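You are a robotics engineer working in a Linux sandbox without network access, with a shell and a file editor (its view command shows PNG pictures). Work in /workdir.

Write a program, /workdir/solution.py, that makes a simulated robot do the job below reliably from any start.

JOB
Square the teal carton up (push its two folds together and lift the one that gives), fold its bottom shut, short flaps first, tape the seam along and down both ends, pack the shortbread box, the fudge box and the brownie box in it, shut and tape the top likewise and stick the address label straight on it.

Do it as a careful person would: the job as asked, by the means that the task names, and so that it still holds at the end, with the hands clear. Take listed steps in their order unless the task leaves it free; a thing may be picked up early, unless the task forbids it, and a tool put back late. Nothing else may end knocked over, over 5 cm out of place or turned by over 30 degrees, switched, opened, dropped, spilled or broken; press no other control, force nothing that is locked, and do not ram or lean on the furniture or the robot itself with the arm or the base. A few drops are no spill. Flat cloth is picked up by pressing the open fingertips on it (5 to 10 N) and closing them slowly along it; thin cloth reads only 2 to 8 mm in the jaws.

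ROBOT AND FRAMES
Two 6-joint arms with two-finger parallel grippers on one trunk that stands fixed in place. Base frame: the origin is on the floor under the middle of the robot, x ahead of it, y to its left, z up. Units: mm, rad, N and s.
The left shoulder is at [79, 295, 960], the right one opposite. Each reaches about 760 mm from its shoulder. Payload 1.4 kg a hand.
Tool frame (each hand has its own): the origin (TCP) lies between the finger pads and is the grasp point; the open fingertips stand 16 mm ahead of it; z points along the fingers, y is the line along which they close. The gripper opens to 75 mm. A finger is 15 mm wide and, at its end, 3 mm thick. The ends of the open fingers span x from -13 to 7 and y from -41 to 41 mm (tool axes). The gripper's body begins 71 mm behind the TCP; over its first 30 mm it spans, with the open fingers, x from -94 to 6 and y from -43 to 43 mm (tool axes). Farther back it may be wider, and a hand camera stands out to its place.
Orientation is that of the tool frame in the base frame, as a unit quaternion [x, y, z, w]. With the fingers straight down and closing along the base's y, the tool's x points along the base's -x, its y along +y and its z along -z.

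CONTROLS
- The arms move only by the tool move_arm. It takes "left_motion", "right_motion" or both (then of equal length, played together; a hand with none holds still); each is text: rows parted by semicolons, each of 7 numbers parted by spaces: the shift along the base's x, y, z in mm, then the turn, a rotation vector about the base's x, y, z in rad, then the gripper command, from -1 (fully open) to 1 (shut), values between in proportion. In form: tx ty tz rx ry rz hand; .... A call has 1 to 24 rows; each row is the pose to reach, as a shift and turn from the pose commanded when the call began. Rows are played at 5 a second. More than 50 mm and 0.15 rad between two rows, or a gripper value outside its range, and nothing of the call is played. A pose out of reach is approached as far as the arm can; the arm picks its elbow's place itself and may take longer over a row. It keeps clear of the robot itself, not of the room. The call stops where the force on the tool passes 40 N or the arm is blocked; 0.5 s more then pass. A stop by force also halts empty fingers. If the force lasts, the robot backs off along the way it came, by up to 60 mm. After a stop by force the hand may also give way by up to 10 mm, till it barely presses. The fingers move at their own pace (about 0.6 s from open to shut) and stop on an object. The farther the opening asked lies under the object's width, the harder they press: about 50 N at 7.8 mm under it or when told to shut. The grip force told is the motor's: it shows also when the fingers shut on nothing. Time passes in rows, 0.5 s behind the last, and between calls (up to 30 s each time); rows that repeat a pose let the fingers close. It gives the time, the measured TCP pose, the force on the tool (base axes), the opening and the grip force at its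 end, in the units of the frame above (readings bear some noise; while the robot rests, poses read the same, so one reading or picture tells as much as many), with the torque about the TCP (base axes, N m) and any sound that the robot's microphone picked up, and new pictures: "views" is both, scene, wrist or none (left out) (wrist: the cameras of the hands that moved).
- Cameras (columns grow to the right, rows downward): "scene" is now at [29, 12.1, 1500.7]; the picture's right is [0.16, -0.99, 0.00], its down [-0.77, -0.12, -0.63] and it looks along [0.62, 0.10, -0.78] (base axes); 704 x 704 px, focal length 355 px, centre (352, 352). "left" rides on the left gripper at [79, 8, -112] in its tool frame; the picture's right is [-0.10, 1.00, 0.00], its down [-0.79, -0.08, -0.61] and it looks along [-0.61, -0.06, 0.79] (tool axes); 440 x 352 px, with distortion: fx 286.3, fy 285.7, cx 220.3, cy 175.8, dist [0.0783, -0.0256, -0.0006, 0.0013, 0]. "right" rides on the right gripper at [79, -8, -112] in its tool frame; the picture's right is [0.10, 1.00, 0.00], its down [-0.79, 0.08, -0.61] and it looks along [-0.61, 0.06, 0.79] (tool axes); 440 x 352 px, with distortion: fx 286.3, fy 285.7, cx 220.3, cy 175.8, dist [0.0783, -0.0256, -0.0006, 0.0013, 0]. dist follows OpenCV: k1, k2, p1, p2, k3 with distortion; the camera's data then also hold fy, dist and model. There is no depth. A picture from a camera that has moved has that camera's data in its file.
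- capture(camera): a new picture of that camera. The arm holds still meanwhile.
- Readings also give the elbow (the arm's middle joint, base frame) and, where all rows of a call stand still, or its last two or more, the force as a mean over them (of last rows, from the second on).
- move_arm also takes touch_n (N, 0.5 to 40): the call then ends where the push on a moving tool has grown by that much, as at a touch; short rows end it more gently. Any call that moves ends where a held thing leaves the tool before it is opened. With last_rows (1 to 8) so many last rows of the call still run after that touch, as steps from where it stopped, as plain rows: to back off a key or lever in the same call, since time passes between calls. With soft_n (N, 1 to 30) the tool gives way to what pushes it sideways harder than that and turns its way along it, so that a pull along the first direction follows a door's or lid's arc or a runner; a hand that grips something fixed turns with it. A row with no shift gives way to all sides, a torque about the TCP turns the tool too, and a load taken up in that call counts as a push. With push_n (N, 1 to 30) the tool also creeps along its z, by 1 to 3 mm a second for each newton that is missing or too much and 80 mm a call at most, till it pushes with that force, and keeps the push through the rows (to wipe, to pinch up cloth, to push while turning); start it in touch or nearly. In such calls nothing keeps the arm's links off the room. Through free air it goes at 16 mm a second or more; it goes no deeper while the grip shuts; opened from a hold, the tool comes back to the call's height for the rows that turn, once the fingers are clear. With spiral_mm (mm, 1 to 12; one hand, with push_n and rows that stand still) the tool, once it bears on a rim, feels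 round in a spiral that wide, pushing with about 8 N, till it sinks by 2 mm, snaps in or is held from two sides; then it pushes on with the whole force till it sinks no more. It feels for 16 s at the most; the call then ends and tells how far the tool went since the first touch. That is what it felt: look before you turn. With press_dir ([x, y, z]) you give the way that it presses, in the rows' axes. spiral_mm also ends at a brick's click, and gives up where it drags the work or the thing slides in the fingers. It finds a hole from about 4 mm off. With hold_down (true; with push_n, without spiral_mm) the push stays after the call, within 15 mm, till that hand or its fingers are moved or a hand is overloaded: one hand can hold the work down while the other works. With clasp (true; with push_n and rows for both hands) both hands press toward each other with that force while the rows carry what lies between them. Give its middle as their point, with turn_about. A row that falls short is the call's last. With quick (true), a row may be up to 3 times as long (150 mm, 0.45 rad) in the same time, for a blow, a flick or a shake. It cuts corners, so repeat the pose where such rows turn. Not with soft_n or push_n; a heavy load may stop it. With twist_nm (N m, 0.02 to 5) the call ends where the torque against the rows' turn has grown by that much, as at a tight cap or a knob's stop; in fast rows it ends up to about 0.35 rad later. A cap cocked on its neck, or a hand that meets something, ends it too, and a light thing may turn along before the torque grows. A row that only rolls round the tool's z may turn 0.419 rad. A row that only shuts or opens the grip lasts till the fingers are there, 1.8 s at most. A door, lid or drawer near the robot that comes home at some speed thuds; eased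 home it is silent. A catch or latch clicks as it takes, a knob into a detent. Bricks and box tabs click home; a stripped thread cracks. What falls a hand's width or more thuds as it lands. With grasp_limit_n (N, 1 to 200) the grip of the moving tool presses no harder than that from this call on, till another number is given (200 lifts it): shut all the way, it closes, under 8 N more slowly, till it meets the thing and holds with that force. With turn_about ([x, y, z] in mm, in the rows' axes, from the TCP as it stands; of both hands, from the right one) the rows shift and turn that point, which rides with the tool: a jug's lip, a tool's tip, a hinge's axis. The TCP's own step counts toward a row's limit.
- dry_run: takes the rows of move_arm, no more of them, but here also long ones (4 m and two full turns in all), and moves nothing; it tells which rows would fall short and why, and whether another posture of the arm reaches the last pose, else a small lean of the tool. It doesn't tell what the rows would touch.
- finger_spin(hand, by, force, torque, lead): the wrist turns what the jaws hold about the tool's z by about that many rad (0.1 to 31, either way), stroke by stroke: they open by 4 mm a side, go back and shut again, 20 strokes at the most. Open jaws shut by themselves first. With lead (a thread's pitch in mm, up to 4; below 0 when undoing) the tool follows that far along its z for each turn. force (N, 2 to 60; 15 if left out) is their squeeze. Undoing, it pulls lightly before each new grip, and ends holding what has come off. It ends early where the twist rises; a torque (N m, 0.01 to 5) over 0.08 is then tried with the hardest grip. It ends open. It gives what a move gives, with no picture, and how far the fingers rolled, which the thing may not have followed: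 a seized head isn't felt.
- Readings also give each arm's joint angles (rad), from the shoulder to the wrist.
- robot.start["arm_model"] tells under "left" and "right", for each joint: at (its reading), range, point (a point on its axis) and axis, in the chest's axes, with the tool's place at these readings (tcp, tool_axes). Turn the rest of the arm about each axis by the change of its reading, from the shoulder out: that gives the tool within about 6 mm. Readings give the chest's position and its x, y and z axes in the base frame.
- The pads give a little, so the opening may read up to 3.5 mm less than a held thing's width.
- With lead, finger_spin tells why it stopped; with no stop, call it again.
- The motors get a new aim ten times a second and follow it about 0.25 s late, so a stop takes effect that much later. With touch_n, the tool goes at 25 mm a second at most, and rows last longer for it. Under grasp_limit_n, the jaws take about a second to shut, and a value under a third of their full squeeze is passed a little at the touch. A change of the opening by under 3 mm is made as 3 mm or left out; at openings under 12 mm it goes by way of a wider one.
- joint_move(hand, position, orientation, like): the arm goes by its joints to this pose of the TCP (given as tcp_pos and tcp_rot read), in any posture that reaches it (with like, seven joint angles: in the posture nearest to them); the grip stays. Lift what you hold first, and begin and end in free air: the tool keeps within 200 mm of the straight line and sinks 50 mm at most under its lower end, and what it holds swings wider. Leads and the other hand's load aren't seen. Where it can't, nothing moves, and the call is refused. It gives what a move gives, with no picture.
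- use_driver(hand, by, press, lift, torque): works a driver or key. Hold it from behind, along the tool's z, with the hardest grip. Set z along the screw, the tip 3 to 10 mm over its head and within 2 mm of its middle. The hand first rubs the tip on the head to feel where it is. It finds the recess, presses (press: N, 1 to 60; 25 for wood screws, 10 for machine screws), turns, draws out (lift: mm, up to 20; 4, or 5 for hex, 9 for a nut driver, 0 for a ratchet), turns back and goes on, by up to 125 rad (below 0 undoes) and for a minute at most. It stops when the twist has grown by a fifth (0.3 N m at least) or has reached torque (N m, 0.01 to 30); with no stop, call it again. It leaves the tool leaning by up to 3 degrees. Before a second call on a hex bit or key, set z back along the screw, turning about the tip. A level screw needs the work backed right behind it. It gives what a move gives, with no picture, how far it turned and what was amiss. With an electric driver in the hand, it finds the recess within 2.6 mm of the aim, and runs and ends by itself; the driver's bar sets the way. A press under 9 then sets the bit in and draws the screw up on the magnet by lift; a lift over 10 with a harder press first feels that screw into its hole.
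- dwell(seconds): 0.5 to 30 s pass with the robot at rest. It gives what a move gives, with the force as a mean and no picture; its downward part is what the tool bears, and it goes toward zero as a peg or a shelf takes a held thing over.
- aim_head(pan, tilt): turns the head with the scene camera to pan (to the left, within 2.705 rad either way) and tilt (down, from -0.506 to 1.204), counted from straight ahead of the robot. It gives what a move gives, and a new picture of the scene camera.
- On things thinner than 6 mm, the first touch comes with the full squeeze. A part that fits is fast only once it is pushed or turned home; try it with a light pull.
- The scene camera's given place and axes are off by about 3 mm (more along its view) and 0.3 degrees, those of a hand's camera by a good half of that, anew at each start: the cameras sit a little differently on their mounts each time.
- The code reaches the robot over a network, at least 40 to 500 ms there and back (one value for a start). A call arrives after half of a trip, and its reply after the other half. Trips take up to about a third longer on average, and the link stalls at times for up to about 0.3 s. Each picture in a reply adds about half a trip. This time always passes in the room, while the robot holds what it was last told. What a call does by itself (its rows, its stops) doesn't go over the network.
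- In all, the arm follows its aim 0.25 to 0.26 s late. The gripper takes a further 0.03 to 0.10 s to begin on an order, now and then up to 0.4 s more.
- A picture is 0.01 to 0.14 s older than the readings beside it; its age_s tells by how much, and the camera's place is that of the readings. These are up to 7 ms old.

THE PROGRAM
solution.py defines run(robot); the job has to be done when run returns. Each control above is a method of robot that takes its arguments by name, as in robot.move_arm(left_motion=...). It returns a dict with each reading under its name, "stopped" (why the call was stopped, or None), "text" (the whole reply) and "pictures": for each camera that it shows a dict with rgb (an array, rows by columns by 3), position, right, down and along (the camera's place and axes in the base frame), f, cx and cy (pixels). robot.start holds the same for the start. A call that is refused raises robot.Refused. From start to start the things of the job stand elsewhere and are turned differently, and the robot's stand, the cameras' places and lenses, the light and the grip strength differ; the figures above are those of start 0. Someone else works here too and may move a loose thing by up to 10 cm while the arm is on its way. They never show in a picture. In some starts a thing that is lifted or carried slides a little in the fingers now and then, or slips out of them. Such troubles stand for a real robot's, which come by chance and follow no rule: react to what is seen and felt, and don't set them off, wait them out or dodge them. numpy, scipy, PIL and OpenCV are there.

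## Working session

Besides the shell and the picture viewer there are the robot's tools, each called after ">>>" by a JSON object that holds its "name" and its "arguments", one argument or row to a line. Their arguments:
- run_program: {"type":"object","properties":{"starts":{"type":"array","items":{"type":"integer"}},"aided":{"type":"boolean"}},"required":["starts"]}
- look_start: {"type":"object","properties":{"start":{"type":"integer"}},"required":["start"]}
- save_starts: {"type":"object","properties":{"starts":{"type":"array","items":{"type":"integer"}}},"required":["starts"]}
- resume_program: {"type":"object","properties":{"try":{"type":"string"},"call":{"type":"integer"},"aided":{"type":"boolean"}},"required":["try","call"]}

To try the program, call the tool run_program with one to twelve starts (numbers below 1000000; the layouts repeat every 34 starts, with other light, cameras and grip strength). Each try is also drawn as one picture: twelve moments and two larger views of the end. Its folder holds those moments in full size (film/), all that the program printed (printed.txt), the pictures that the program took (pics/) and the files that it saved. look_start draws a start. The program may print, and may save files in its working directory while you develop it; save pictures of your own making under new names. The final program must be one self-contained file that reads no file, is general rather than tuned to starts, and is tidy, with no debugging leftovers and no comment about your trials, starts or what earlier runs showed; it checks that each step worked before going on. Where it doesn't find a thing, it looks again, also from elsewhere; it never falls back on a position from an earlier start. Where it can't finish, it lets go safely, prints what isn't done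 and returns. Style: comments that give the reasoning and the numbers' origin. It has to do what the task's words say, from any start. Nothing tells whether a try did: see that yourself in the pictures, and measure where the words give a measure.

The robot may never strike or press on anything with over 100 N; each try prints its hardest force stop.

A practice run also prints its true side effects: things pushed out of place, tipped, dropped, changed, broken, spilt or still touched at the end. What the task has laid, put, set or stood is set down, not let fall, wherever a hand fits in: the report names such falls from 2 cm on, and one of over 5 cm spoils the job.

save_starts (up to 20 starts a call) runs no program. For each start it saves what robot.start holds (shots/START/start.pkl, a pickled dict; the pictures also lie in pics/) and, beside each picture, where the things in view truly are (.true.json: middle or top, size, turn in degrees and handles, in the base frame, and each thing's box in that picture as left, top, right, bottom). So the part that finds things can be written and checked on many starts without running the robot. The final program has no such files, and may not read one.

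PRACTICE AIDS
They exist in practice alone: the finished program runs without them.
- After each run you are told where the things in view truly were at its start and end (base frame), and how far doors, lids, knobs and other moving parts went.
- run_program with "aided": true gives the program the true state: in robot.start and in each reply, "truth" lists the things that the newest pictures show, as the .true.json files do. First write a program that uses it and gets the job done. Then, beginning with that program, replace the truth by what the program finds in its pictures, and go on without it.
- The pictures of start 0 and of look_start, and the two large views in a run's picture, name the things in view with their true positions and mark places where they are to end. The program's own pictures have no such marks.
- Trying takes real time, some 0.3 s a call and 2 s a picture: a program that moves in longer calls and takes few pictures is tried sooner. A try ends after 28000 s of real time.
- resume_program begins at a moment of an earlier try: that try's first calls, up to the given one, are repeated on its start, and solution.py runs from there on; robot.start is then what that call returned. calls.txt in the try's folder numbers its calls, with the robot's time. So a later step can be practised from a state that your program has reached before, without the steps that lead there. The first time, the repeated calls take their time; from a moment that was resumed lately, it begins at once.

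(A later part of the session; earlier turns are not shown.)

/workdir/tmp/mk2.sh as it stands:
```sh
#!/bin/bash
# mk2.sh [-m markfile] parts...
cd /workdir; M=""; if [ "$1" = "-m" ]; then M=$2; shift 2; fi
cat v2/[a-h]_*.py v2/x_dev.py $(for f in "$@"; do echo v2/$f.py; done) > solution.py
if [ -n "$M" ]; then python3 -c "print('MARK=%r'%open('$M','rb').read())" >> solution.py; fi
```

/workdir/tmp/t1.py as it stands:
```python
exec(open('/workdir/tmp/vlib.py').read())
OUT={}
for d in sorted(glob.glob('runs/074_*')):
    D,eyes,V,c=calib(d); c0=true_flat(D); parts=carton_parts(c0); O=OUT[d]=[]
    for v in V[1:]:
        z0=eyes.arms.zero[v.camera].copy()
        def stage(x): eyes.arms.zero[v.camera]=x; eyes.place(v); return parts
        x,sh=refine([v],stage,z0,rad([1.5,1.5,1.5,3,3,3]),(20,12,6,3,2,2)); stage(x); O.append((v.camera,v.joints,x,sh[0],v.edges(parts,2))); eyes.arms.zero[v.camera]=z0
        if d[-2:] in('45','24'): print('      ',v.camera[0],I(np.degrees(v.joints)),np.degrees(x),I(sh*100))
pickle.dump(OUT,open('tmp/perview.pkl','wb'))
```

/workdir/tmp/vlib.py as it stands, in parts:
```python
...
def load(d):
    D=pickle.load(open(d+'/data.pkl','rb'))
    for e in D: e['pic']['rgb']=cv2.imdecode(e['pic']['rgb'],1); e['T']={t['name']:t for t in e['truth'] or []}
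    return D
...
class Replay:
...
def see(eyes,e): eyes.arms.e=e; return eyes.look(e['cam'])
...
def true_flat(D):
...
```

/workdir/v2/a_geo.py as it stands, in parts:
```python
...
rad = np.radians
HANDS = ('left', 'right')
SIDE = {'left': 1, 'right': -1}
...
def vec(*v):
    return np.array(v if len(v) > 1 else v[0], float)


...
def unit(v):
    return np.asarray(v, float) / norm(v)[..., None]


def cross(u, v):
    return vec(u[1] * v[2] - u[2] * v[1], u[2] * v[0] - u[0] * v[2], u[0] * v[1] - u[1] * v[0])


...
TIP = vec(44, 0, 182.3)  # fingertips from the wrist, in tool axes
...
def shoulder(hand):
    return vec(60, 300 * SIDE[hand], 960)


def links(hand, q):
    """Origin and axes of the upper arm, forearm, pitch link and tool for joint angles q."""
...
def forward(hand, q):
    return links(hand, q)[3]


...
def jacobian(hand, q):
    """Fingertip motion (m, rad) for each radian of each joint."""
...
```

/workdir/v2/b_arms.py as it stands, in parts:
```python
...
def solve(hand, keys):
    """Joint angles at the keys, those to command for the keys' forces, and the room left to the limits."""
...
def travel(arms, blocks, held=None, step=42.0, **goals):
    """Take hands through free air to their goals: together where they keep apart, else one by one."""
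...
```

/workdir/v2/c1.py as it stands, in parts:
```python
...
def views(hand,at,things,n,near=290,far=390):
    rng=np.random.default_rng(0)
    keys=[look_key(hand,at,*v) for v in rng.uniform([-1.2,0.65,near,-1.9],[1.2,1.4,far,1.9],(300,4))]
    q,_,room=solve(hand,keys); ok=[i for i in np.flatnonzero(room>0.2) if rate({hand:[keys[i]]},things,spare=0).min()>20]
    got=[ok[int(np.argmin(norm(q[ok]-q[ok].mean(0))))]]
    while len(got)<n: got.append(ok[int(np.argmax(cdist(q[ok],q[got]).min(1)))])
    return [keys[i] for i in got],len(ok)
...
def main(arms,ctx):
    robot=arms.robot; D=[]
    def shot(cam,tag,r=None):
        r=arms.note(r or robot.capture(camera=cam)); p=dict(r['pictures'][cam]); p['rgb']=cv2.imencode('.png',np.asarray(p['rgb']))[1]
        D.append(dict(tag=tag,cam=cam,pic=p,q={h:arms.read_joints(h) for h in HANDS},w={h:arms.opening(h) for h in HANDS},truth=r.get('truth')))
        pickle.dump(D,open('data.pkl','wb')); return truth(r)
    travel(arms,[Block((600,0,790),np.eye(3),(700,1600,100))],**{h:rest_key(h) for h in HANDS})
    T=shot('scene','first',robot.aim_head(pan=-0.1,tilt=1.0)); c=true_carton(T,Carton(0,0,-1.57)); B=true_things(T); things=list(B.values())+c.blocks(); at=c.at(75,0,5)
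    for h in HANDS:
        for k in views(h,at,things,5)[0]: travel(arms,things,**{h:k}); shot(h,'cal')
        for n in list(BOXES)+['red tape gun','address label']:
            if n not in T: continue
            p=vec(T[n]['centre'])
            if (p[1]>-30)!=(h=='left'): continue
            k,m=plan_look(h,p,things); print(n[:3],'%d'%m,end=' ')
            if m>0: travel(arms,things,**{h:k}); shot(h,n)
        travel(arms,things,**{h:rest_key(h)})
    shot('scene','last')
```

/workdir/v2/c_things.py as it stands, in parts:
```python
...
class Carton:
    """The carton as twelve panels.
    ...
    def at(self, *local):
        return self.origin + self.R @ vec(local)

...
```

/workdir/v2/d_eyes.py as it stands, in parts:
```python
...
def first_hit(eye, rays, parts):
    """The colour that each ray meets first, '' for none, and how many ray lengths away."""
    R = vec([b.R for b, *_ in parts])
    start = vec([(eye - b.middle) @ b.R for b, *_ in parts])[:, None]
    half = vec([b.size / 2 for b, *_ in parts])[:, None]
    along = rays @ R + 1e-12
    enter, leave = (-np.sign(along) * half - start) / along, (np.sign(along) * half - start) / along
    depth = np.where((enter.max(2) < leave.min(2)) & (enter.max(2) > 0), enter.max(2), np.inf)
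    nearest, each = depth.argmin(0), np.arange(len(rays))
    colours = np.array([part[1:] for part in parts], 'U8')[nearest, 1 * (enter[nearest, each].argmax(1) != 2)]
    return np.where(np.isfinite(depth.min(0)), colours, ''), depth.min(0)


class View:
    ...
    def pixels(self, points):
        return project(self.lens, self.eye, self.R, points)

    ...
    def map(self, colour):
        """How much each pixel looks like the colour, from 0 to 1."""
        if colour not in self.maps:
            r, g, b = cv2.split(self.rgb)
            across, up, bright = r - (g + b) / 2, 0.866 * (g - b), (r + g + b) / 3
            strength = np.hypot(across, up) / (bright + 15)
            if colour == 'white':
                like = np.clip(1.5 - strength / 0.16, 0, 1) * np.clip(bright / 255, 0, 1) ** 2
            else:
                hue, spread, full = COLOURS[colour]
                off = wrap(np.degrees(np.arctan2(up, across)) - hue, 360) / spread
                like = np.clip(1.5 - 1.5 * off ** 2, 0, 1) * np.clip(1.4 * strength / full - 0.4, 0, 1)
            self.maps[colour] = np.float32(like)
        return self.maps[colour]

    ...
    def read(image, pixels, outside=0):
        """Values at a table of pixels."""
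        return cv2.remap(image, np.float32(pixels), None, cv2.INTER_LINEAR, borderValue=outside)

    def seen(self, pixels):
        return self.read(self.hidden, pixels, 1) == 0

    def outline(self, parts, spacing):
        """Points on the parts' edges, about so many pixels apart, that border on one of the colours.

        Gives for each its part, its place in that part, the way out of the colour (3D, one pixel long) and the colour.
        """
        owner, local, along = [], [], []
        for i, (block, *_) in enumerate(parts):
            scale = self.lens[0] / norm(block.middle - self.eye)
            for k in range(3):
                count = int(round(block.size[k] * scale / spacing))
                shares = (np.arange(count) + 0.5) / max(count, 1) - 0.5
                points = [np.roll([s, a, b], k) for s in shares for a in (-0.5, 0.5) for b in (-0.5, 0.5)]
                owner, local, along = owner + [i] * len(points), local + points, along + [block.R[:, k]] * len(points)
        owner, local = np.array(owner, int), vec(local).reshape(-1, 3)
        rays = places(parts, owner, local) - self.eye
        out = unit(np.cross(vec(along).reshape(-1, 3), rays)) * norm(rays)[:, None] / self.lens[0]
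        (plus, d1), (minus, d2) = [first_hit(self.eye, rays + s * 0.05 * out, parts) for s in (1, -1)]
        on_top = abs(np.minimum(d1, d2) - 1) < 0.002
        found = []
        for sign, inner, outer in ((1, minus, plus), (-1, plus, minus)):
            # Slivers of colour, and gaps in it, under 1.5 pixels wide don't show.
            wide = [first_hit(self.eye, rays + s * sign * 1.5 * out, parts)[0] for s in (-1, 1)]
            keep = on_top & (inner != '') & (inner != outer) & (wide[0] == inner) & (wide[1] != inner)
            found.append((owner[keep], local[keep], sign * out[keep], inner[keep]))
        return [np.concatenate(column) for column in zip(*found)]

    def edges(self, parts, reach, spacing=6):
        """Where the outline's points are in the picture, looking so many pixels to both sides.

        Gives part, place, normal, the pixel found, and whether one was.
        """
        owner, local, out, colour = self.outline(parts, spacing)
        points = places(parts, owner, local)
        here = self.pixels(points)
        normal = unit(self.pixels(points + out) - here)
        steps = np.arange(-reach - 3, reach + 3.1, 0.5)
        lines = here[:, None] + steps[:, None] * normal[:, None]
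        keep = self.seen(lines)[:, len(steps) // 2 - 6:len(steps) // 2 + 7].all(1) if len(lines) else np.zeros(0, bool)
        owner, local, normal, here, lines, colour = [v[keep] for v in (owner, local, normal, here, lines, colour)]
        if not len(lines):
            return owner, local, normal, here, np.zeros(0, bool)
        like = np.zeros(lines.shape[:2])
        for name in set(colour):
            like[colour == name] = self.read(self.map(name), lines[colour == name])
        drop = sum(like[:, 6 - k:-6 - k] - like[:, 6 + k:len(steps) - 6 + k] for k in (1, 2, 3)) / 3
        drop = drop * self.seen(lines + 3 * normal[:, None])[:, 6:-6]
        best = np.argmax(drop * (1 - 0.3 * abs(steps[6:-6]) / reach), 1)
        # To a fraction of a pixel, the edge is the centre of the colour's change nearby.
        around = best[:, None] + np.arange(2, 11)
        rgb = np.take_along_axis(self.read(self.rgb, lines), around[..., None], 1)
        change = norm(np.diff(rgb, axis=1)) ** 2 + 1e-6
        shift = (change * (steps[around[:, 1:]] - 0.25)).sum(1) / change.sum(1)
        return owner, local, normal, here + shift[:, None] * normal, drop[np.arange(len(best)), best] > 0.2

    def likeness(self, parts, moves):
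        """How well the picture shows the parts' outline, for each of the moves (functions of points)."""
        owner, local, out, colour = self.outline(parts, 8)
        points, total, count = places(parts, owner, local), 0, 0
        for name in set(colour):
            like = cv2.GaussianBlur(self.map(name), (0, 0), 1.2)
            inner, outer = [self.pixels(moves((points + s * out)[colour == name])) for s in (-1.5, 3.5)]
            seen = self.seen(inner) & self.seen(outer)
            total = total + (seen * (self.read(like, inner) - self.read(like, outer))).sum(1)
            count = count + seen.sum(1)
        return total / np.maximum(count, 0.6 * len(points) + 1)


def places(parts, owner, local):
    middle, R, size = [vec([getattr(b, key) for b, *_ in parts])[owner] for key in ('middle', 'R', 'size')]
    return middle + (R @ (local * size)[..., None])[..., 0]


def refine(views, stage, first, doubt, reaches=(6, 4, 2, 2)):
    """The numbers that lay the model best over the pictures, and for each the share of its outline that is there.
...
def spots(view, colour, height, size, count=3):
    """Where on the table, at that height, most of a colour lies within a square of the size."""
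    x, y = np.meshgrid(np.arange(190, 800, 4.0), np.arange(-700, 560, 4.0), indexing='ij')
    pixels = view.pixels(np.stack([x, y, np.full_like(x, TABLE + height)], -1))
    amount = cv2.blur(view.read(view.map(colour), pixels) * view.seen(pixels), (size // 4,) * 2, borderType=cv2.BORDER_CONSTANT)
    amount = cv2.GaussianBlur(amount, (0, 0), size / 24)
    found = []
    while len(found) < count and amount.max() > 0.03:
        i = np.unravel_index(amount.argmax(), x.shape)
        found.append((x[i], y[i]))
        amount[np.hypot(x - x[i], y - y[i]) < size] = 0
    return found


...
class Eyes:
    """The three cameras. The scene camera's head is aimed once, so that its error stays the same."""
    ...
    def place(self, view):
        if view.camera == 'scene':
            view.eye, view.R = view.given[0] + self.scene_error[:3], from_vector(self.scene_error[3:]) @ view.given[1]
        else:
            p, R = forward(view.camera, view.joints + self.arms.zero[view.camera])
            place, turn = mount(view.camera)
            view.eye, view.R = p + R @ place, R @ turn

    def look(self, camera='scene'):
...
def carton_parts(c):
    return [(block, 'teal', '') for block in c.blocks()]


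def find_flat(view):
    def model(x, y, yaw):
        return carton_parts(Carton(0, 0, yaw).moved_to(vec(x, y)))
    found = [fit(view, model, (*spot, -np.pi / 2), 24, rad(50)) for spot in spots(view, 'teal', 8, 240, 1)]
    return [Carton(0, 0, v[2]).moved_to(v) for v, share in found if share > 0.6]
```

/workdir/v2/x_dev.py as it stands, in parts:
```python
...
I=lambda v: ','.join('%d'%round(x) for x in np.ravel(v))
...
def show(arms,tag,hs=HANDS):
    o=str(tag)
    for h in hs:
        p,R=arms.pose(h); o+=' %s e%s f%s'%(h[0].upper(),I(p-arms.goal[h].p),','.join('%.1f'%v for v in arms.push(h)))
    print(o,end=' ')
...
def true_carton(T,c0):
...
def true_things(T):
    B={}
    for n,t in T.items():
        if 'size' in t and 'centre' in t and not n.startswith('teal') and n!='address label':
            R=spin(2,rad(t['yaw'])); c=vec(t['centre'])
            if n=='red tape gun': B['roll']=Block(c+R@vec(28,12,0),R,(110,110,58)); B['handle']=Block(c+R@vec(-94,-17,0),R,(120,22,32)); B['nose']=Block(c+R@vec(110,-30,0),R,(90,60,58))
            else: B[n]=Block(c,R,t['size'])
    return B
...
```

View /workdir/tmp/s.png

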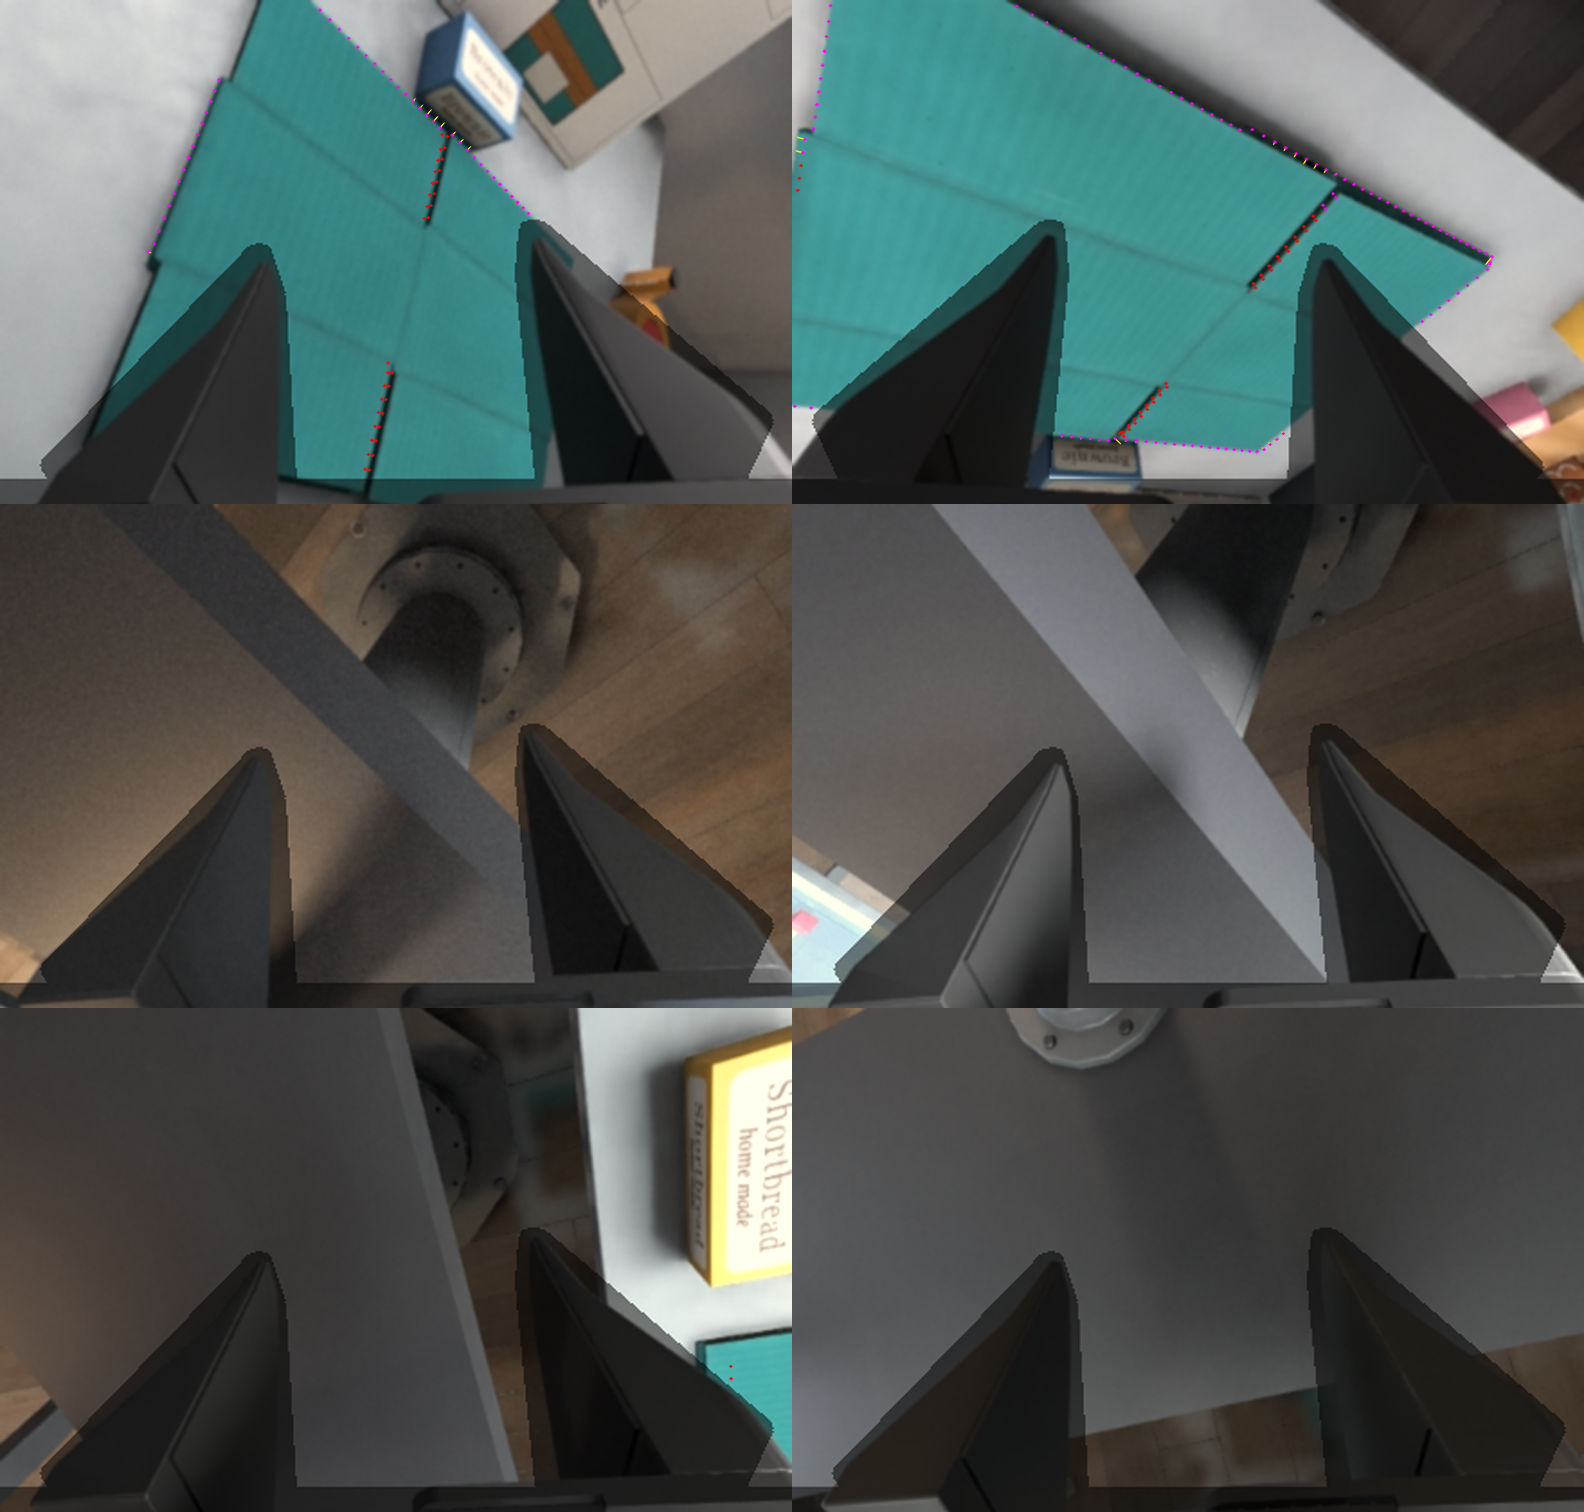

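```bash
cd /workdir; python3 - <<'EOF'
s=open('v2/d_eyes.py').read()
s=s.replace('''"""The colour that each ray meets first, '' for none, and how many ray lengths away."""''','''"""The colour that each ray meets first ('' for none), how many ray lengths away, and on which part."""''')
s=s.replace("colours, ''), depth.min(0)","colours, ''), depth.min(0), nearest")
s=s.replace("(plus, d1), (minus, d2) =","(plus, d1, _), (minus, d2, _) =")
s=s.replace('''            # Slivers of colour, and gaps in it, under 1.5 pixels wide don't show.
            wide = [first_hit(self.eye, rays + s * sign * 1.5 * out, parts)[0] for s in (-1, 1)]
            keep = on_top & (inner != '') & (inner != outer) & (wide[0] == inner) & (wide[1] != inner)
''','''            # Narrow gaps don't show, and narrow strips of a part mostly lie in the shade.
            within, _, part = first_hit(self.eye, rays - sign * 5 * unit(out), parts)
            beyond = first_hit(self.eye, rays + sign * 2.5 * out, parts)[0]
            keep = on_top & (inner != '') & (inner != outer) & (within == inner) & (part == owner) & (beyond != inner)
''')
s=s.replace('''        """How much each pixel looks like the colour, from 0 to 1."""''','''        """For each pixel, how much it looks like the colour (0 to 1) and how much light of that colour it has."""''')
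s=s.replace('''np.clip(bright / 255, 0, 1) ** 2
''','''np.clip(bright / 255, 0, 1) ** 2
                light = np.minimum(np.minimum(r, g), b)
''')
s=s.replace('''            self.maps[colour] = np.float32(like)''','''                light = across * np.cos(rad(hue)) + up * np.sin(rad(hue))
            self.maps[colour] = np.float32(like), np.float32(np.maximum(light, 0))''')
a=s.index("        like = np.zeros(lines.shape[:2])"); b=s.index("    def likeness")
s=s[:a]+'''        like, light = np.zeros((2,) + lines.shape[:2])
        for name in set(colour):
            like[colour == name], light[colour == name] = [self.read(m, lines[colour == name]) for m in self.map(name)]

        def mean(values, side):
            return sum(values[:, 6 + side * k:len(steps) - 6 + side * k] for k in (1, 2, 3, 4)) / 4
        drop = mean(like, -1) * (mean(light, -1) - mean(light, 1)) / (mean(light, -1) + 15)
        drop = drop * self.seen(lines + 3 * normal[:, None])[:, 6:-6]
        best = np.argmax(drop * (1 - 0.3 * abs(steps[6:-6]) / reach), 1)
        # To a fraction of a pixel, the edge is the centre of the light's fall nearby.
        around = best[:, None] + np.arange(1, 11)
        fall = np.minimum(np.diff(np.take_along_axis(light, around, 1), axis=1), 0) ** 2 + 1e-6
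        shift = (fall * (steps[around[:, 1:]] - 0.25)).sum(1) / fall.sum(1)
        return owner, local, normal, here + shift[:, None] * normal, drop[np.arange(len(best)), best] > 0.15

'''+s[b:]
s=s.replace("cv2.GaussianBlur(self.map(name), (0, 0), 1.2)","cv2.GaussianBlur(self.map(name)[0], (0, 0), 1.2)").replace("view.read(view.map(colour), pixels)","view.read(view.map(colour)[0], pixels)")
open('v2/d_eyes.py','w').write(s)
s=open('v2/c1.py').read()
s=s.replace("c=true_carton(T,Carton(0,0,-1.57)); B=true_things(T)","eyes=Eyes(arms); c=find_flat(eyes.look())[0]; B=true_things(T)").replace("views(h,at,things,5)[0]","views(h,at,things,9)[0]")
s=s.replace("            if m>0: travel(arms,things,**{h:k}); shot(h,n)","            try: travel(arms,things,**{h:k}); shot(h,n)\n            except Trouble as e: print(e)")
s=s.replace("truth=r.get('truth')))","truth=r.get('truth'),f={k:v for k,v in r.items() if k.startswith(('left_','right_'))}))")
open('v2/c1.py','w').write(s)
EOF
sed -i "s/sorted(glob.glob('runs\/074_\*'))/['runs\/074_start'+n for n in ('24','45','9')]/" tmp/t1.py; python3 tmp/t1.py | cut -c1-260; tmp/mk2.sh c1
```

```text
start24 3.6s [-6.03 -9.06 -1.2 ] 83,93,78,98,82,17,47,56,47,69,67 [-0.84 -1.93  1.52] [-0.26  0.04 -0.24] 
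    [-0.23 -0.22  0.28  0.72 -1.5  -3.76] [-1.8   0.72 -0.25  1.89  0.51 -1.14]
       l -54,30,83,57,11,2 [ 1.1  -0.84  0.79  0.79 -1.86 -3.93] 100
       l -54,23,138,-35,29,102 [ 0.59 -0.58  2.12 -1.48 -1.33 -3.36] 74
       l -32,30,124,-23,-41,-90 [ 1.08  0.32  0.46 -0.12 -1.94 -3.59] 97
       l -31,42,72,45,-10,102 [ 1.1  -0.51  1.48 -0.35 -1.9  -3.65] 84
       l -32,47,57,55,-38,-104 [ 0.55  0.14  0.31  0.21 -0.71 -4.06] 100
       r 12,17,113,42,15,-13 [-1.41  1.59 -1.24  1.05  0.82 -2.  ] 89
       r 25,-14,156,-10,12,101 [-0.68 -1.68  1.55  1.44  0.   -1.48] 98
       r 47,10,161,-32,-48,-80 [-2.28 -0.51 -0.12  0.05  2.25 -3.77] 91
       r 21,32,69,75,20,84 [-1.24  0.71 -0.42  1.22  0.53 -2.4 ] 100
       r 31,24,86,63,-27,-87 [-1.46  0.73 -0.64  0.56  1.12 -2.49] 86
start45 3.7s [-2.87 -0.71  0.95] 95,0,62,98,97,25,30,64,49,61,58 [-0.75 -0.47  1.57] [-0.15  0.03  0.07] 
    [ 0.86  0.81 -0.06  2.11  0.57 -0.41] [-0.89  1.86 -0.74  0.1   0.74 -1.97]
       l -48,22,89,70,-19,-1 [ 0.97  0.5  -0.2   1.89  1.34  0.27] 66
       l -57,-3,152,-16,12,101 [ 1.76  1.    0.86  0.31 -0.73  1.58] 94
       l -39,8,140,-7,-47,-94 [ 1.65  1.46 -0.47  2.84 -0.2   1.75] 98
       l -61,27,83,56,17,96 [0.92 0.54 0.44 1.45 0.84 0.58] 100
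       l -65,23,88,52,-11,-97 [ 1.47  0.85 -0.    2.52  0.64  1.46] 100
       r 34,10,116,65,2,-6 [-1.92  1.4  -1.39  0.95  0.79 -1.34] 100
       r 11,-15,153,21,36,95 [-0.87  1.7  -0.79  0.99  0.88 -1.15] 98
       r -1,-27,149,42,14,-96 [-1.57  2.3  -0.62 -0.15  2.09 -1.34] 99
       r 69,-14,136,55,-43,-79 [-2.73  0.89 -0.82 -0.32  1.86 -3.29] 95
       r 55,12,110,67,-3,65 [-1.09  1.35 -1.1   1.21  0.09 -0.84] 98
_start9 3.8s [-4.53 -8.24 -1.39] 89,79,81,86,0,39,60,100,70,97,83 [-1.23 -1.38  1.64] [-0.19  0.08 -0.26] 
    [-1.69 -0.95  1.51 -3.43  0.16 -6.01] [-1.95 -0.08  0.68  0.72  0.99 -0.98]
```

>>> {"name": "run_program", "arguments": {
  "starts": [24,48,39,65],
  "aided": true
}}

```text
start 24: the program ran to its end; ended at 130 s after 61 calls; force stops 0; side effects: none; picture: runs/075_start24/film.png
truly, at the start (base frame, mm): teal carton middle [475.0, -55.0, 742.0], turned -90.0 degrees; shortbread box middle [335.0, 226.0, 759.0], turned 105.0 degrees; teal carton inside top [430.0, -55.0, 818.0], turned -90.0 degrees; fudge box middle [483.0, 241.0, 756.0], turned 157.0 degrees; brownie box middle [641.0, -105.0, 758.0], turned -86.0 degrees; address label middle [593.0, 195.0, 815.0], turned -90.0 degrees; teal carton back bottom flap middle [386.0, -205.0, 751.0], turned to 0.0 degrees (shut 90.0, open 0.0); teal carton front bottom flap middle [386.0, -55.0, 742.0], turned to 0.0 degrees (shut 90.0, open 0.0); teal carton left bottom flap middle [390.0, -25.0, 748.0], turned to 0.0 degrees (shut 90.0, open 0.0); teal carton back wall middle [475.0, -205.0, 751.0], turned to 178.0 degrees (shut 90.0, open 0.0); swirl lollipop middle [448.0, 408.0, 779.0], turned -90.0 degrees; peppermint stick middle [401.0, 408.0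, 772.0], turned 0.0 degrees; teal carton left wall middle [475.0, -25.0, 748.0], turned to 2.0 degrees (shut 90.0, open 0.0); teal carton back top flap middle [564.0, -205.0, 751.0], turned to 0.0 degrees (shut 90.0, open 0.0); green-dotted tree biscuit middle [555.0, 386.0, 783.0], turned 0.0 degrees; label feeder middle [631.0, 195.0, 777.0], turned -90.0 degrees
truly, at the end (base frame, mm): fudge box middle [483.0, 241.0, 756.0], turned 157.0 degrees; address label middle [593.0, 195.0, 815.0], turned -90.0 degrees
truly, parts that move: teal carton back bottom flap turns from 90 (shut) to 0 (open) degrees: 0 at the start, 0 to 0 on the way, 0 at the end; teal carton front bottom flap turns from 90 (shut) to 0 (open) degrees: 0 at the start, 0 to 0 on the way, 0 at the end; teal carton left bottom flap turns from 90 (shut) to 0 (open) degrees: 0 at the start, 0 to 0 on the way, 0 at the end; teal carton back wall turns from 90 (shut) to 0 (open) degrees: 178 at the start, 178 to 178 on the way, 178 at the end; teal carton left wall turns from 90 (shut) to 0 (open) degrees: 2 at the start, 2 to 2 on the way, 2 at the end; teal carton back top flap turns from 90 (shut) to 0 (open) degrees: 0 at the start, 0 to 0 on the way, 0 at the end; teal carton left top flap turns from 90 (shut) to 0 (open) degrees: 0 at the start, 0 to 0 on the way, 0 at the end; teal carton front top flap turns from 90 (shut) to 0 (open) degrees: 0 at the start, 0 to 0 on the way, 0 at the end
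sho 32 fud 32 add 40 bro 30

start 48: the program ran to its end; ended at 133 s after 61 calls; force stops 0; side effects: none; picture: runs/075_start48/film.png
truly, at the start (base frame, mm): teal carton middle [425.0, -155.0, 742.0], turned -90.0 degrees; shortbread box middle [320.0, 70.0, 759.0], turned -90.0 degrees; teal carton inside top [380.0, -155.0, 818.0], turned -90.0 degrees; fudge box middle [416.0, 29.0, 756.0], turned 28.0 degrees; brownie box middle [610.0, -120.0, 758.0], turned -90.0 degrees; address label middle [543.0, 95.0, 815.0], turned -90.0 degrees; teal carton left bottom flap middle [340.0, -125.0, 748.0], turned to 0.0 degrees (shut 90.0, open 0.0); teal carton front bottom flap middle [336.0, -155.0, 742.0], turned to 0.0 degrees (shut 90.0, open 0.0); teal carton back bottom flap middle [336.0, -305.0, 751.0], turned to 0.0 degrees (shut 90.0, open 0.0); teal carton left wall middle [425.0, -125.0, 748.0], turned to 2.0 degrees (shut 90.0, open 0.0); peppermint stick middle [351.0, 308.0, 772.0], turned 0.0 degrees; swirl lollipop middle [398.0, 308.0, 779.0], turned -90.0 degrees; teal carton back wall middle [425.0, -305.0, 751.0], turned to 178.0 degrees (shut 90.0, open 0.0); red-dotted tree biscuit middle [505.0, 242.0, 779.0], turned 0.0 degrees; teal carton left top flap middle [510.0, -125.0, 748.0], turned to 0.0 degrees (shut 90.0, open 0.0); teal carton front top flap middle [514.0, -155.0, 742.0], turned to 0.0 degrees (shut 90.0, open 0.0)
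truly, at the end (base frame, mm): shortbread box middle [311.0, 130.0, 759.0], turned -90.0 degrees; fudge box middle [416.0, 29.0, 756.0], turned 28.0 degrees; brownie box middle [610.0, -120.0, 758.0], turned -90.0 degrees; address label middle [543.0, 95.0, 815.0], turned -90.0 degrees; red tape gun middle [454.0, -528.0, 769.0], turned 5.0 degrees
truly, parts that move: teal carton left bottom flap turns from 90 (shut) to 0 (open) degrees: 0 at the start, 0 to 0 on the way, 0 at the end; teal carton front bottom flap turns from 90 (shut) to 0 (open) degrees: 0 at the start, 0 to 0 on the way, 0 at the end; teal carton back bottom flap turns from 90 (shut) to 0 (open) degrees: 0 at the start, 0 to 0 on the way, 0 at the end; teal carton left wall turns from 90 (shut) to 0 (open) degrees: 2 at the start, 2 to 2 on the way, 2 at the end; teal carton back wall turns from 90 (shut) to 0 (open) degrees: 178 at the start, 178 to 178 on the way, 178 at the end; teal carton left top flap turns from 90 (shut) to 0 (open) degrees: 0 at the start, 0 to 0 on the way, 0 at the end; teal carton front top flap turns from 90 (shut) to 0 (open) degrees: 0 at the start, 0 to 0 on the way, 0 at the end; teal carton back top flap turns from 90 (shut) to 0 (open) degrees: 0 at the start, 0 to 0 on the way, 0 at the end
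sho 30 fud 29 add 40 bro 31 red 29

start 39: the program ran to its end; ended at 143 s after 64 calls; force stops 0; side effects: none; picture: runs/075_start39/film.png
truly, at the start (base frame, mm): teal carton middle [470.0, -224.0, 742.0], turned -59.0 degrees; shortbread box middle [450.0, 98.0, 759.0], turned 26.0 degrees; teal carton inside top [431.0, -246.0, 818.0], turned -59.0 degrees; fudge box middle [550.0, -24.0, 756.0], turned -90.0 degrees; brownie box middle [689.0, -85.0, 758.0], turned -82.0 degrees; address label middle [649.0, 80.0, 815.0], turned -110.0 degrees; teal carton left bottom flap middle [381.0, -241.0, 748.0], turned to 0.0 degrees (shut 90.0, open 0.0); teal carton front bottom flap middle [393.0, -269.0, 742.0], turned to 0.0 degrees (shut 90.0, open 0.0); peppermint stick middle [451.0, 258.0, 772.0], turned 0.0 degrees; teal carton left wall middle [454.0, -198.0, 748.0], turned to 2.0 degrees (shut 90.0, open 0.0); swirl lollipop middle [498.0, 258.0, 779.0], turned -90.0 degrees; teal carton back bottom flap middle [470.0, -398.0, 751.0], turned to 0.0 degrees (shut 90.0, open 0.0); swirl lollipop middle [498.0, 318.0, 779.0], turned -90.0 degrees; teal carton left top flap middle [527.0, -154.0, 748.0], turned to 0.0 degrees (shut 90.0, open 0.0); teal carton front top flap middle [546.0, -178.0, 742.0], turned to 0.0 degrees (shut 90.0, open 0.0); red-dotted tree biscuit middle [605.0, 192.0, 779.0], turned 0.0 degrees
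truly, at the end (base frame, mm): shortbread box middle [450.0, 98.0, 759.0], turned 26.0 degrees; fudge box middle [550.0, -24.0, 756.0], turned -90.0 degrees; brownie box middle [689.0, -85.0, 758.0], turned -82.0 degrees; address label middle [649.0, 80.0, 815.0], turned -110.0 degrees
truly, parts that move: teal carton left bottom flap turns from 90 (shut) to 0 (open) degrees: 0 at the start, 0 to 0 on the way, 0 at the end; teal carton front bottom flap turns from 90 (shut) to 0 (open) degrees: 0 at the start, 0 to 0 on the way, 0 at the end; teal carton left wall turns from 90 (shut) to 0 (open) degrees: 2 at the start, 2 to 2 on the way, 2 at the end; teal carton back bottom flap turns from 90 (shut) to 0 (open) degrees: 0 at the start, 0 to 0 on the way, 0 at the end; teal carton left top flap turns from 90 (shut) to 0 (open) degrees: 0 at the start, 0 to 0 on the way, 0 at the end; teal carton front top flap turns from 90 (shut) to 0 (open) degrees: 0 at the start, 0 to 0 on the way, 0 at the end; teal carton back top flap turns from 90 (shut) to 0 (open) degrees: 0 at the start, 0 to 0 on the way, 0 at the end; teal carton back wall turns from 90 (shut) to 0 (open) degrees: 178 at the start, 178 to 178 on the way, 178 at the end
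sho 32 fud 31 add 36 bro 27

start 65: the program ran to its end; ended at 111 s after 59 calls; force stops 0; side effects: none; picture: runs/075_start65/film.png
truly, at the start (base frame, mm): teal carton middle [427.0, -241.0, 742.0], turned -89.0 degrees; shortbread box middle [373.0, 58.0, 759.0], turned 49.0 degrees; teal carton inside top [382.0, -242.0, 818.0], turned -89.0 degrees; fudge box middle [514.0, 53.0, 756.0], turned -96.0 degrees; brownie box middle [650.0, -241.0, 758.0], turned 85.0 degrees; address label middle [614.0, 56.0, 815.0], turned -70.0 degrees; swirl lollipop middle [448.0, 318.0, 779.0], turned -90.0 degrees; teal carton left bottom flap middle [341.0, -212.0, 748.0], turned to 0.0 degrees (shut 90.0, open 0.0); peppermint stick middle [401.0, 258.0, 772.0], turned 0.0 degrees; teal carton front bottom flap middle [338.0, -242.0, 742.0], turned to 0.0 degrees (shut 90.0, open 0.0); swirl lollipop middle [448.0, 258.0, 779.0], turned -90.0 degrees; teal carton left wall middle [426.0, -211.0, 748.0], turned to 2.0 degrees (shut 90.0, open 0.0); teal carton back bottom flap middle [340.0, -392.0, 751.0], turned to 0.0 degrees (shut 90.0, open 0.0); teal carton back wall middle [429.0, -391.0, 751.0], turned to 178.0 degrees (shut 90.0, open 0.0); gingerbread roof middle [555.0, 324.0, 792.0], turned 0.0 degrees; biscuit holder middle [510.0, 258.0, 755.0], turned -90.0 degrees
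truly, at the end (base frame, mm): fudge box middle [514.0, 53.0, 756.0], turned -96.0 degrees; address label middle [614.0, 56.0, 815.0], turned -70.0 degrees
truly, parts that move: teal carton left bottom flap turns from 90 (shut) to 0 (open) degrees: 0 at the start, 0 to 0 on the way, 0 at the end; teal carton front bottom flap turns from 90 (shut) to 0 (open) degrees: 0 at the start, 0 to 0 on the way, 0 at the end; teal carton left wall turns from 90 (shut) to 0 (open) degrees: 2 at the start, 2 to 2 on the way, 2 at the end; teal carton back bottom flap turns from 90 (shut) to 0 (open) degrees: 0 at the start, 0 to 0 on the way, 0 at the end; teal carton back wall turns from 90 (shut) to 0 (open) degrees: 178 at the start, 178 to 178 on the way, 178 at the end; teal carton left top flap turns from 90 (shut) to 0 (open) degrees: 0 at the start, 0 to 0 on the way, 0 at the end; teal carton front top flap turns from 90 (shut) to 0 (open) degrees: 0 at the start, 0 to 0 on the way, 0 at the end; teal carton back top flap turns from 90 (shut) to 0 (open) degrees: 0 at the start, 0 to 0 on the way, 0 at the end
sho 34 fud 29 add 36 bro 31
```

```bash
cd /workdir; cat > tmp/t1.py <<'EOF'
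exec(open('/workdir/tmp/vlib.py').read())
OUT={}
for d in sorted(glob.glob('runs/075_*'))+['runs/074_start'+n for n in ('24','45','9')]:
    D=load(d); eyes=Eyes(Replay()); c0=true_flat(D); parts=carton_parts(c0); O=OUT[d]=[]
    for h in HANDS:
        V=[see(eyes,e) for e in D if e['tag']=='cal' and e['cam']==h]; z0=np.zeros(6)
        for rnd in range(2):
            res=[]
            for v in V:
                def stage(x): eyes.arms.zero[h]=x; eyes.place(v); return parts
                x,sh=refine([v],stage,z0,rad([1.5,1.5,1.5,3,3,3]),(45,30,20,12,6,3,2,2) if rnd==0 else (20,14,9,6,4,3,2,2)); stage(x); E=v.edges(parts,2)
                def miss(x): stage(x); return ((v.pixels(places(parts,E[0],E[1]))-E[3])*E[2]).sum(1)
                m=miss(x); J=np.column_stack([(miss(x+1e-5*e)-m)/1e-5 for e in np.eye(6)]); w=E[4]/(1+(m/0.4)**2)**2
                res.append((h,v.joints,x,sh[0],J.T*w@J,np.median(abs(m))))
            z0=np.median([r[2] for r in res],0)
        O+=res
pickle.dump(OUT,open('tmp/perview.pkl','wb'))
EOF
python3 tmp/t1.py; cat > tmp/t2.py <<'EOF'
exec(open('/workdir/tmp/vlib.py').read())
OUT=pickle.load(open('tmp/perview.pkl','rb'))
def grav(h,q):
    (top,R1),(el,R2),(pi,R3),(tip,T)=links(h,q); w=tip-T@TIP
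    ms=[(1.2,top+R1@vec(0,0,130),1),(0.9,el+R2@vec(125,0,50),2),(0.4,pi+R3@vec(50,0,40),3),(0.35,w+T@vec(0,0,30),4),(0.6,w+T@vec(8,0,95),5)]
    ax=[Z,R1[:,1],R1[:,1],R1[:,1],R3[:,2],T[:,2]]; at=[shoulder(h),top,el,pi,w,w]
    return vec([sum(cross((p-at[j])/1000,-9.81*m*Z)@ax[j] for m,p,k in ms if k>=j) for j in range(6)])
if __name__=='__main__':
  for d in ('runs/075_start24','runs/075_start48'):
    for h,q,x,sh,H,med in OUT[d]:
        sd=np.degrees(np.sqrt(np.diag(np.linalg.inv(H/0.25+np.eye(6)*400))))
        print(h[0],'%-26s'%I(np.degrees(q)),np.degrees(x).round(1),'%3d %.2f'%(sh*100,med),'sd',I(sd*10),'g',grav(h,q)[1:].round(2))
EOF
python3 tmp/t2.py
```

```text
l -54,29,85,56,11,2          [ 1.  -0.9  1.1  0.5 -1.6 -3.9] 100 0.06 sd 1,2,5,5,2,2 g [ 8.43  4.86  0.38 -0.13 -0.01]
l -54,22,139,-34,29,101      [ 1.1 -0.6  2.6 -2.5 -2.6 -3. ]  86 0.31 sd 14,17,5,20,21,5 g [ 6.61  3.88  1.26 -0.21 -0.03]
l -32,29,126,-23,-41,-90     [ 1.3  0.4  0.4 -0.1 -2.3 -3.5]  98 0.11 sd 3,2,3,6,4,2 g [7.67 4.06 1.11 0.32 0.04]
l -32,41,74,45,-10,102       [ 1.2 -0.8  2.1 -0.7 -1.8 -3.7]  84 0.23 sd 1,3,6,5,1,1 g [ 9.98  5.19  0.72  0.06 -0.02]
l -62,45,74,37,16,-105       [ 0.8 -0.2  1.1  0.2 -1.3 -3.8]  84 0.09 sd 1,3,5,4,2,2 g [10.37  5.21  0.79 -0.13  0.02]
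l -24,57,53,70,-54,-49       [ 1.   0.1  0.7  0.1 -1.5 -3.4] 100 0.06 sd 7,7,20,12,8,11 g [10.81  4.65  0.14  0.55  0.03]
l -67,45,93,20,53,58         [ 1.  -0.1  0.7  0.4 -1.5 -3.4]  93 0.19 sd 10,8,14,22,17,14 g [ 9.63  4.38  0.58 -0.52 -0.03]
l -59,55,47,67,37,82         [ 0.8 -0.6  0.6  0.9 -1.9 -3.9]  94 0.17 sd 3,10,21,15,4,4 g [10.97  4.92  0.4  -0.43 -0.01]
l -33,28,91,34,-39,-91       [ 0.8  0.2  0.6  0.  -1.5 -3.6]  96 0.14 sd 5,3,6,7,6,5 g [8.65 5.17 0.77 0.4  0.02]
r 12,17,114,42,15,-14        [-0.9  1.4 -1.4  1.6  0.1 -1.5] 100 0.14 sd 2,1,2,2,2,2 g [ 6.51  4.41  0.31 -0.16 -0.01]
r 5,-3,153,-14,38,106        [-0.   0.7 -0.   0.7 -0.3 -0.7]  97 0.07 sd 10,15,15,19,12,9 g [ 3.94  4.31  1.08 -0.32 -0.03]
r 48,10,161,-31,-49,-78      [-2.  -0.1  0.1 -0.6  1.8 -3.9]  95 0.28 sd 2,12,6,24,3,4 g [4.09 2.85 0.94 0.4  0.04]
r 21,30,72,74,20,84          [-0.3  0.6  0.   0.5 -0.4 -1.3] 100 0.15 sd 7,11,19,15,6,8 g [ 8.41  4.77  0.26 -0.27 -0.01]
r 31,22,89,62,-27,-86        [-0.7  0.8 -0.   0.3  0.1 -1.5]  93 0.18 sd 5,11,18,13,5,5 g [7.61 4.83 0.33 0.34 0.01]
r -1,-4,136,20,11,-95        [-0.4  1.3  0.4 -0.7  1.4 -1.8]  80 0.41 sd 1,2,5,6,1,2 g [ 4.42  4.91  0.86 -0.08  0.02]
r 55,32,95,72,-39,11         [-1.2  0.9 -0.2 -0.5 -1.  -1.6]  92 0.12 sd 2,7,15,15,3,5 g [ 7.79  3.83 -0.36  0.39  0.03]
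r 49,2,134,32,-44,-40        [-1.5  1.  -0.3 -0.5  0.2 -2.9]  78 0.08 sd 2,4,13,20,4,4 g [4.53 4.3  0.4  0.47 0.03]
r -6,25,126,19,56,44         [ 0.7  1.7 -1.1 -0.5 -0.1  0.8] 100 0.10 sd 3,4,7,14,3,10 g [ 6.65  3.53  0.34 -0.56 -0.03]
l -63,40,67,62,12,3          [ 0.3  0.7 -0.   2.5  1.9  0.8]  79 0.09 sd 9,7,13,18,13,12 g [ 9.63  4.92  0.4  -0.13 -0.01]
l -63,29,128,-31,29,102      [-0.   0.3 -0.9  4.3  1.2  1.2]  97 0.12 sd 9,4,4,10,14,3 g [ 7.67  4.15  1.27 -0.21 -0.03]
l -43,36,114,-19,-40,-91     [ 1.4  2.1 -1.7  3.9 -0.3  1.9]  96 0.16 sd 1,2,3,6,2,2 g [8.67 4.39 1.13 0.3  0.04]
l -70,57,51,47,15,-105       [ 1.5  0.7 -0.2  2.9  0.5  2.3]  94 0.14 sd 1,5,10,6,1,2 g [11.46  5.31  0.79 -0.12  0.02]
l -63,53,52,51,29,103        [0.1 0.8 0.1 1.9 1.6 1.3] 100 0.08 sd 2,7,15,11,4,2 g [11.12  5.25  0.73 -0.33 -0.01]
l -41,39,78,48,-39,-43       [1.2 2.1 0.1 1.4 0.3 2.5]  98 0.10 sd 1,4,14,16,2,3 g [9.55 4.93 0.49 0.43 0.03]
l -34,56,50,76,-41,0         [-0.1  1.4 -0.   0.4  1.2  0.2] 100 0.08 sd 2,8,18,15,5,4 g [10.69  4.59  0.07  0.44  0.03]
l -69,39,89,27,40,66         [0.2 0.1 0.5 2.5 1.4 1.5]  83 0.09 sd 10,7,9,17,18,9 g [ 9.55  4.91  0.71 -0.41 -0.03]
l -58,33,86,27,-12,-96       [ 1.6  1.  -0.1  3.1 -0.1  2.5]  98 0.24 sd 1,3,8,7,2,2 g [9.36 5.39 0.99 0.15 0.03]
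r 16,2,114,66,-4,-4          [-1.3  0.9 -1.3  1.   0.2  0.4]  93 0.15 sd 6,2,3,3,3,7 g [4.79 4.51 0.06 0.05 0.  ]
r -6,0,141,14,34,102         [-0.2  0.6 -0.7  1.3  0.4  1. ]  96 0.08 sd 10,18,17,15,10,13 g [ 4.43  4.45  0.74 -0.37 -0.01]
r -21,-20,148,28,15,-103     [-1.   2.2 -1.2  0.2  1.5  0.7]  83 0.14 sd 1,1,4,5,1,1 g [ 2.45  5.    0.8  -0.12  0.02]
r 41,-17,140,43,-44,-72      [-1.2  1.2 -0.3 -0.8 -0.4 -0.2]  79 0.08 sd 4,10,14,13,4,6 g [2.59 4.78 0.46 0.48 0.02]
r -42,19,131,65,57,-6        [-1.9 -0.4  0.4  2.7 -0.4 -2. ]  98 0.12 sd 4,9,12,14,4,10 g [ 5.02  2.58 -0.63 -0.45 -0.03]
r 38,30,97,65,-17,70         [-0.1  1.5 -1.1  0.7 -1.1  2.1]  98 0.15 sd 1,1,1,1,1,1 g [ 7.74  4.04 -0.18  0.15  0.01]
r -12,30,98,67,19,-59        [-0.3  1.1 -0.4 -0.3  0.7  0.9]  97 0.11 sd 1,2,2,2,1,1 g [ 7.59  3.91 -0.27 -0.17 -0.02]
r 18,-18,147,28,5,46         [-0.8  0.4 -0.4  1.  -0.   0.5]  98 0.09 sd 2,1,1,1,2,3 g [ 2.56  4.85  0.7  -0.08 -0.02]
r -7,25,105,56,35,58         [-0.4  0.8 -0.5  0.2  0.5  0.6] 100 0.07 sd 8,9,14,14,8,12 g [ 7.2   4.11 -0.01 -0.41 -0.01]
```

```bash
cd /workdir; cat > tmp/t3.py <<'EOF'
__name__='x'; exec(open('/workdir/tmp/t2.py').read())
def cols(h,q,kind):
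    J=jacobian(h,q).T; Ji=np.linalg.inv(J); p,R=forward(h,q); g=grav(h,q); E=np.eye(6)
    if kind=='off': return E*rad(3)
    if kind=='toolrot': return Ji@np.vstack([np.zeros((3,3)),R])*rad(1)
    if kind=='toolpos': return Ji@np.vstack([R,np.zeros((3,3))])*0.003
    if kind=='base': return Ji@np.block([[np.eye(3)*0.001,np.cross(np.eye(3),(p-(450,-100,740))/1000).T*rad(0.2)],[np.zeros((3,3)),np.eye(3)*rad(0.2)]])[:,[0,1,5]]
    if kind=='base6': return Ji@np.block([[np.eye(3)*0.004,np.cross(np.eye(3),(p-shoulder(h))/1000).T*rad(1)],[np.zeros((3,3)),np.eye(3)*rad(1)]])
    if kind=='flex': return np.diag(g/vec(1,8,5,1,0.5,0.05))[:,1:]*rad(1)
    if kind=='lash': return np.diag(np.tanh(g/vec(1,1,1,0.1,0.1,0.02)))[:,3:]*rad(1)
    if kind=='scale': return np.diag(q-vec(-0.5*SIDE[h],0.4,1.8,0.6,0,0))*rad(1)
    if kind=='ecc': return np.hstack([np.diag(np.sin(q)),np.diag(np.cos(q))])*rad(1)
    if kind=='ecc2': return np.hstack([np.diag(np.sin(2*q)),np.diag(np.cos(2*q))])*rad(0.5)
def test(kinds,show=False):
    out=[];ev=0
    for d in list(OUT)[:4]:
        for hand in HANDS:
            O=[o for o in OUT[d] if o[0]==hand and o[3]>0.75]
            if len(O)<6: continue
            A=[];b=[]
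            for h,q,x,sh,H,med in O:
                J=jacobian(h,q).T; Ji=np.linalg.inv(J); C=np.linalg.inv(H/0.5**2+np.eye(6)*10)+Ji@np.diag([0.0004**2]*3+[rad(0.07)**2]*3)@Ji.T
                L=np.linalg.cholesky(np.linalg.inv(C)).T; A.append(L@np.hstack([cols(h,q,k) for k in kinds])); b.append(L@x)
            A=np.vstack(A);b=np.concatenate(b); N=A.T@A+np.eye(A.shape[1]); s=np.linalg.solve(N,A.T@b); chi=((A@s-b)**2).sum()
            out.append(chi/len(O)); ev+=chi+s@s+np.linalg.slogdet(N)[1]
            if show: print(d[-2:],hand[0],s[9:].round(1))
    print('%-50s'%' '.join(kinds[2:]),I(out),'evidence %.0f'%ev)
for k in ([],['toolrot'],['toolpos'],['toolrot','toolpos'],['base6'],['flex'],['lash'],['scale'],['ecc'],['ecc2']): test(['off','base']+k)
for k in ('base6','flex','lash','scale','ecc','ecc2'): test(['off','base','toolrot','toolpos',k])
test(['off','base','toolrot','toolpos'],True)
EOF
python3 tmp/t3.py
```

```text
                                                   27,46,72,83,72,98,53,79 evidence 5680
toolrot                                            23,33,30,39,37,90,44,59 evidence 4267
toolpos                                            26,30,20,48,24,93,45,59 evidence 4038
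toolrot toolpos                                    23,28,13,32,20,80,40,53 evidence 3593
base6                                              26,40,61,57,53,60,48,64 evidence 4351
flex                                               23,32,38,62,48,55,46,57 evidence 4390
lash                                               24,39,33,72,55,61,47,63 evidence 4594
scale                                              24,36,41,73,45,50,44,60 evidence 4387
ecc                                                18,25,39,56,32,44,41,55 evidence 3967
ecc2                                               17,23,33,51,31,41,44,54 evidence 3814
toolrot toolpos base6                              21,25,13,14,15,47,38,35 evidence 2720
toolrot toolpos flex                               20,24,12,21,19,39,36,33 evidence 2857
toolrot toolpos lash                               21,24,13,27,19,47,36,36 evidence 3014
toolrot toolpos scale                              21,22,12,19,18,30,36,32 evidence 2713
toolrot toolpos ecc                                16,15,8,13,13,23,34,27 evidence 2467
toolrot toolpos ecc2                               15,14,7,14,13,25,37,25 evidence 2484
24 l [-0.3 -0.2 -0.3  0.2 -0.3 -0.1]
24 r [ 0.  -0.3 -0.  -0.8  0.1  1.1]
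39 l [-0.3 -0.3  0.  -1.3  0.4  0.9]
39 r [-0.6 -0.5 -0.3 -1.2 -0.1  2. ]
48 l [-0.4 -0.2  0.  -1.5  0.3  1.5]
48 r [ 0.2 -0.5  0.2  0.7 -0.2  0.1]
65 l [-0.  -0.4 -0.2 -0.3  0.3  1.1]
65 r [-0.3 -0.3  0.3 -0.2  0.  -0.8]
toolrot toolpos                                    23,28,13,32,20,80,40,53 evidence 3593
```

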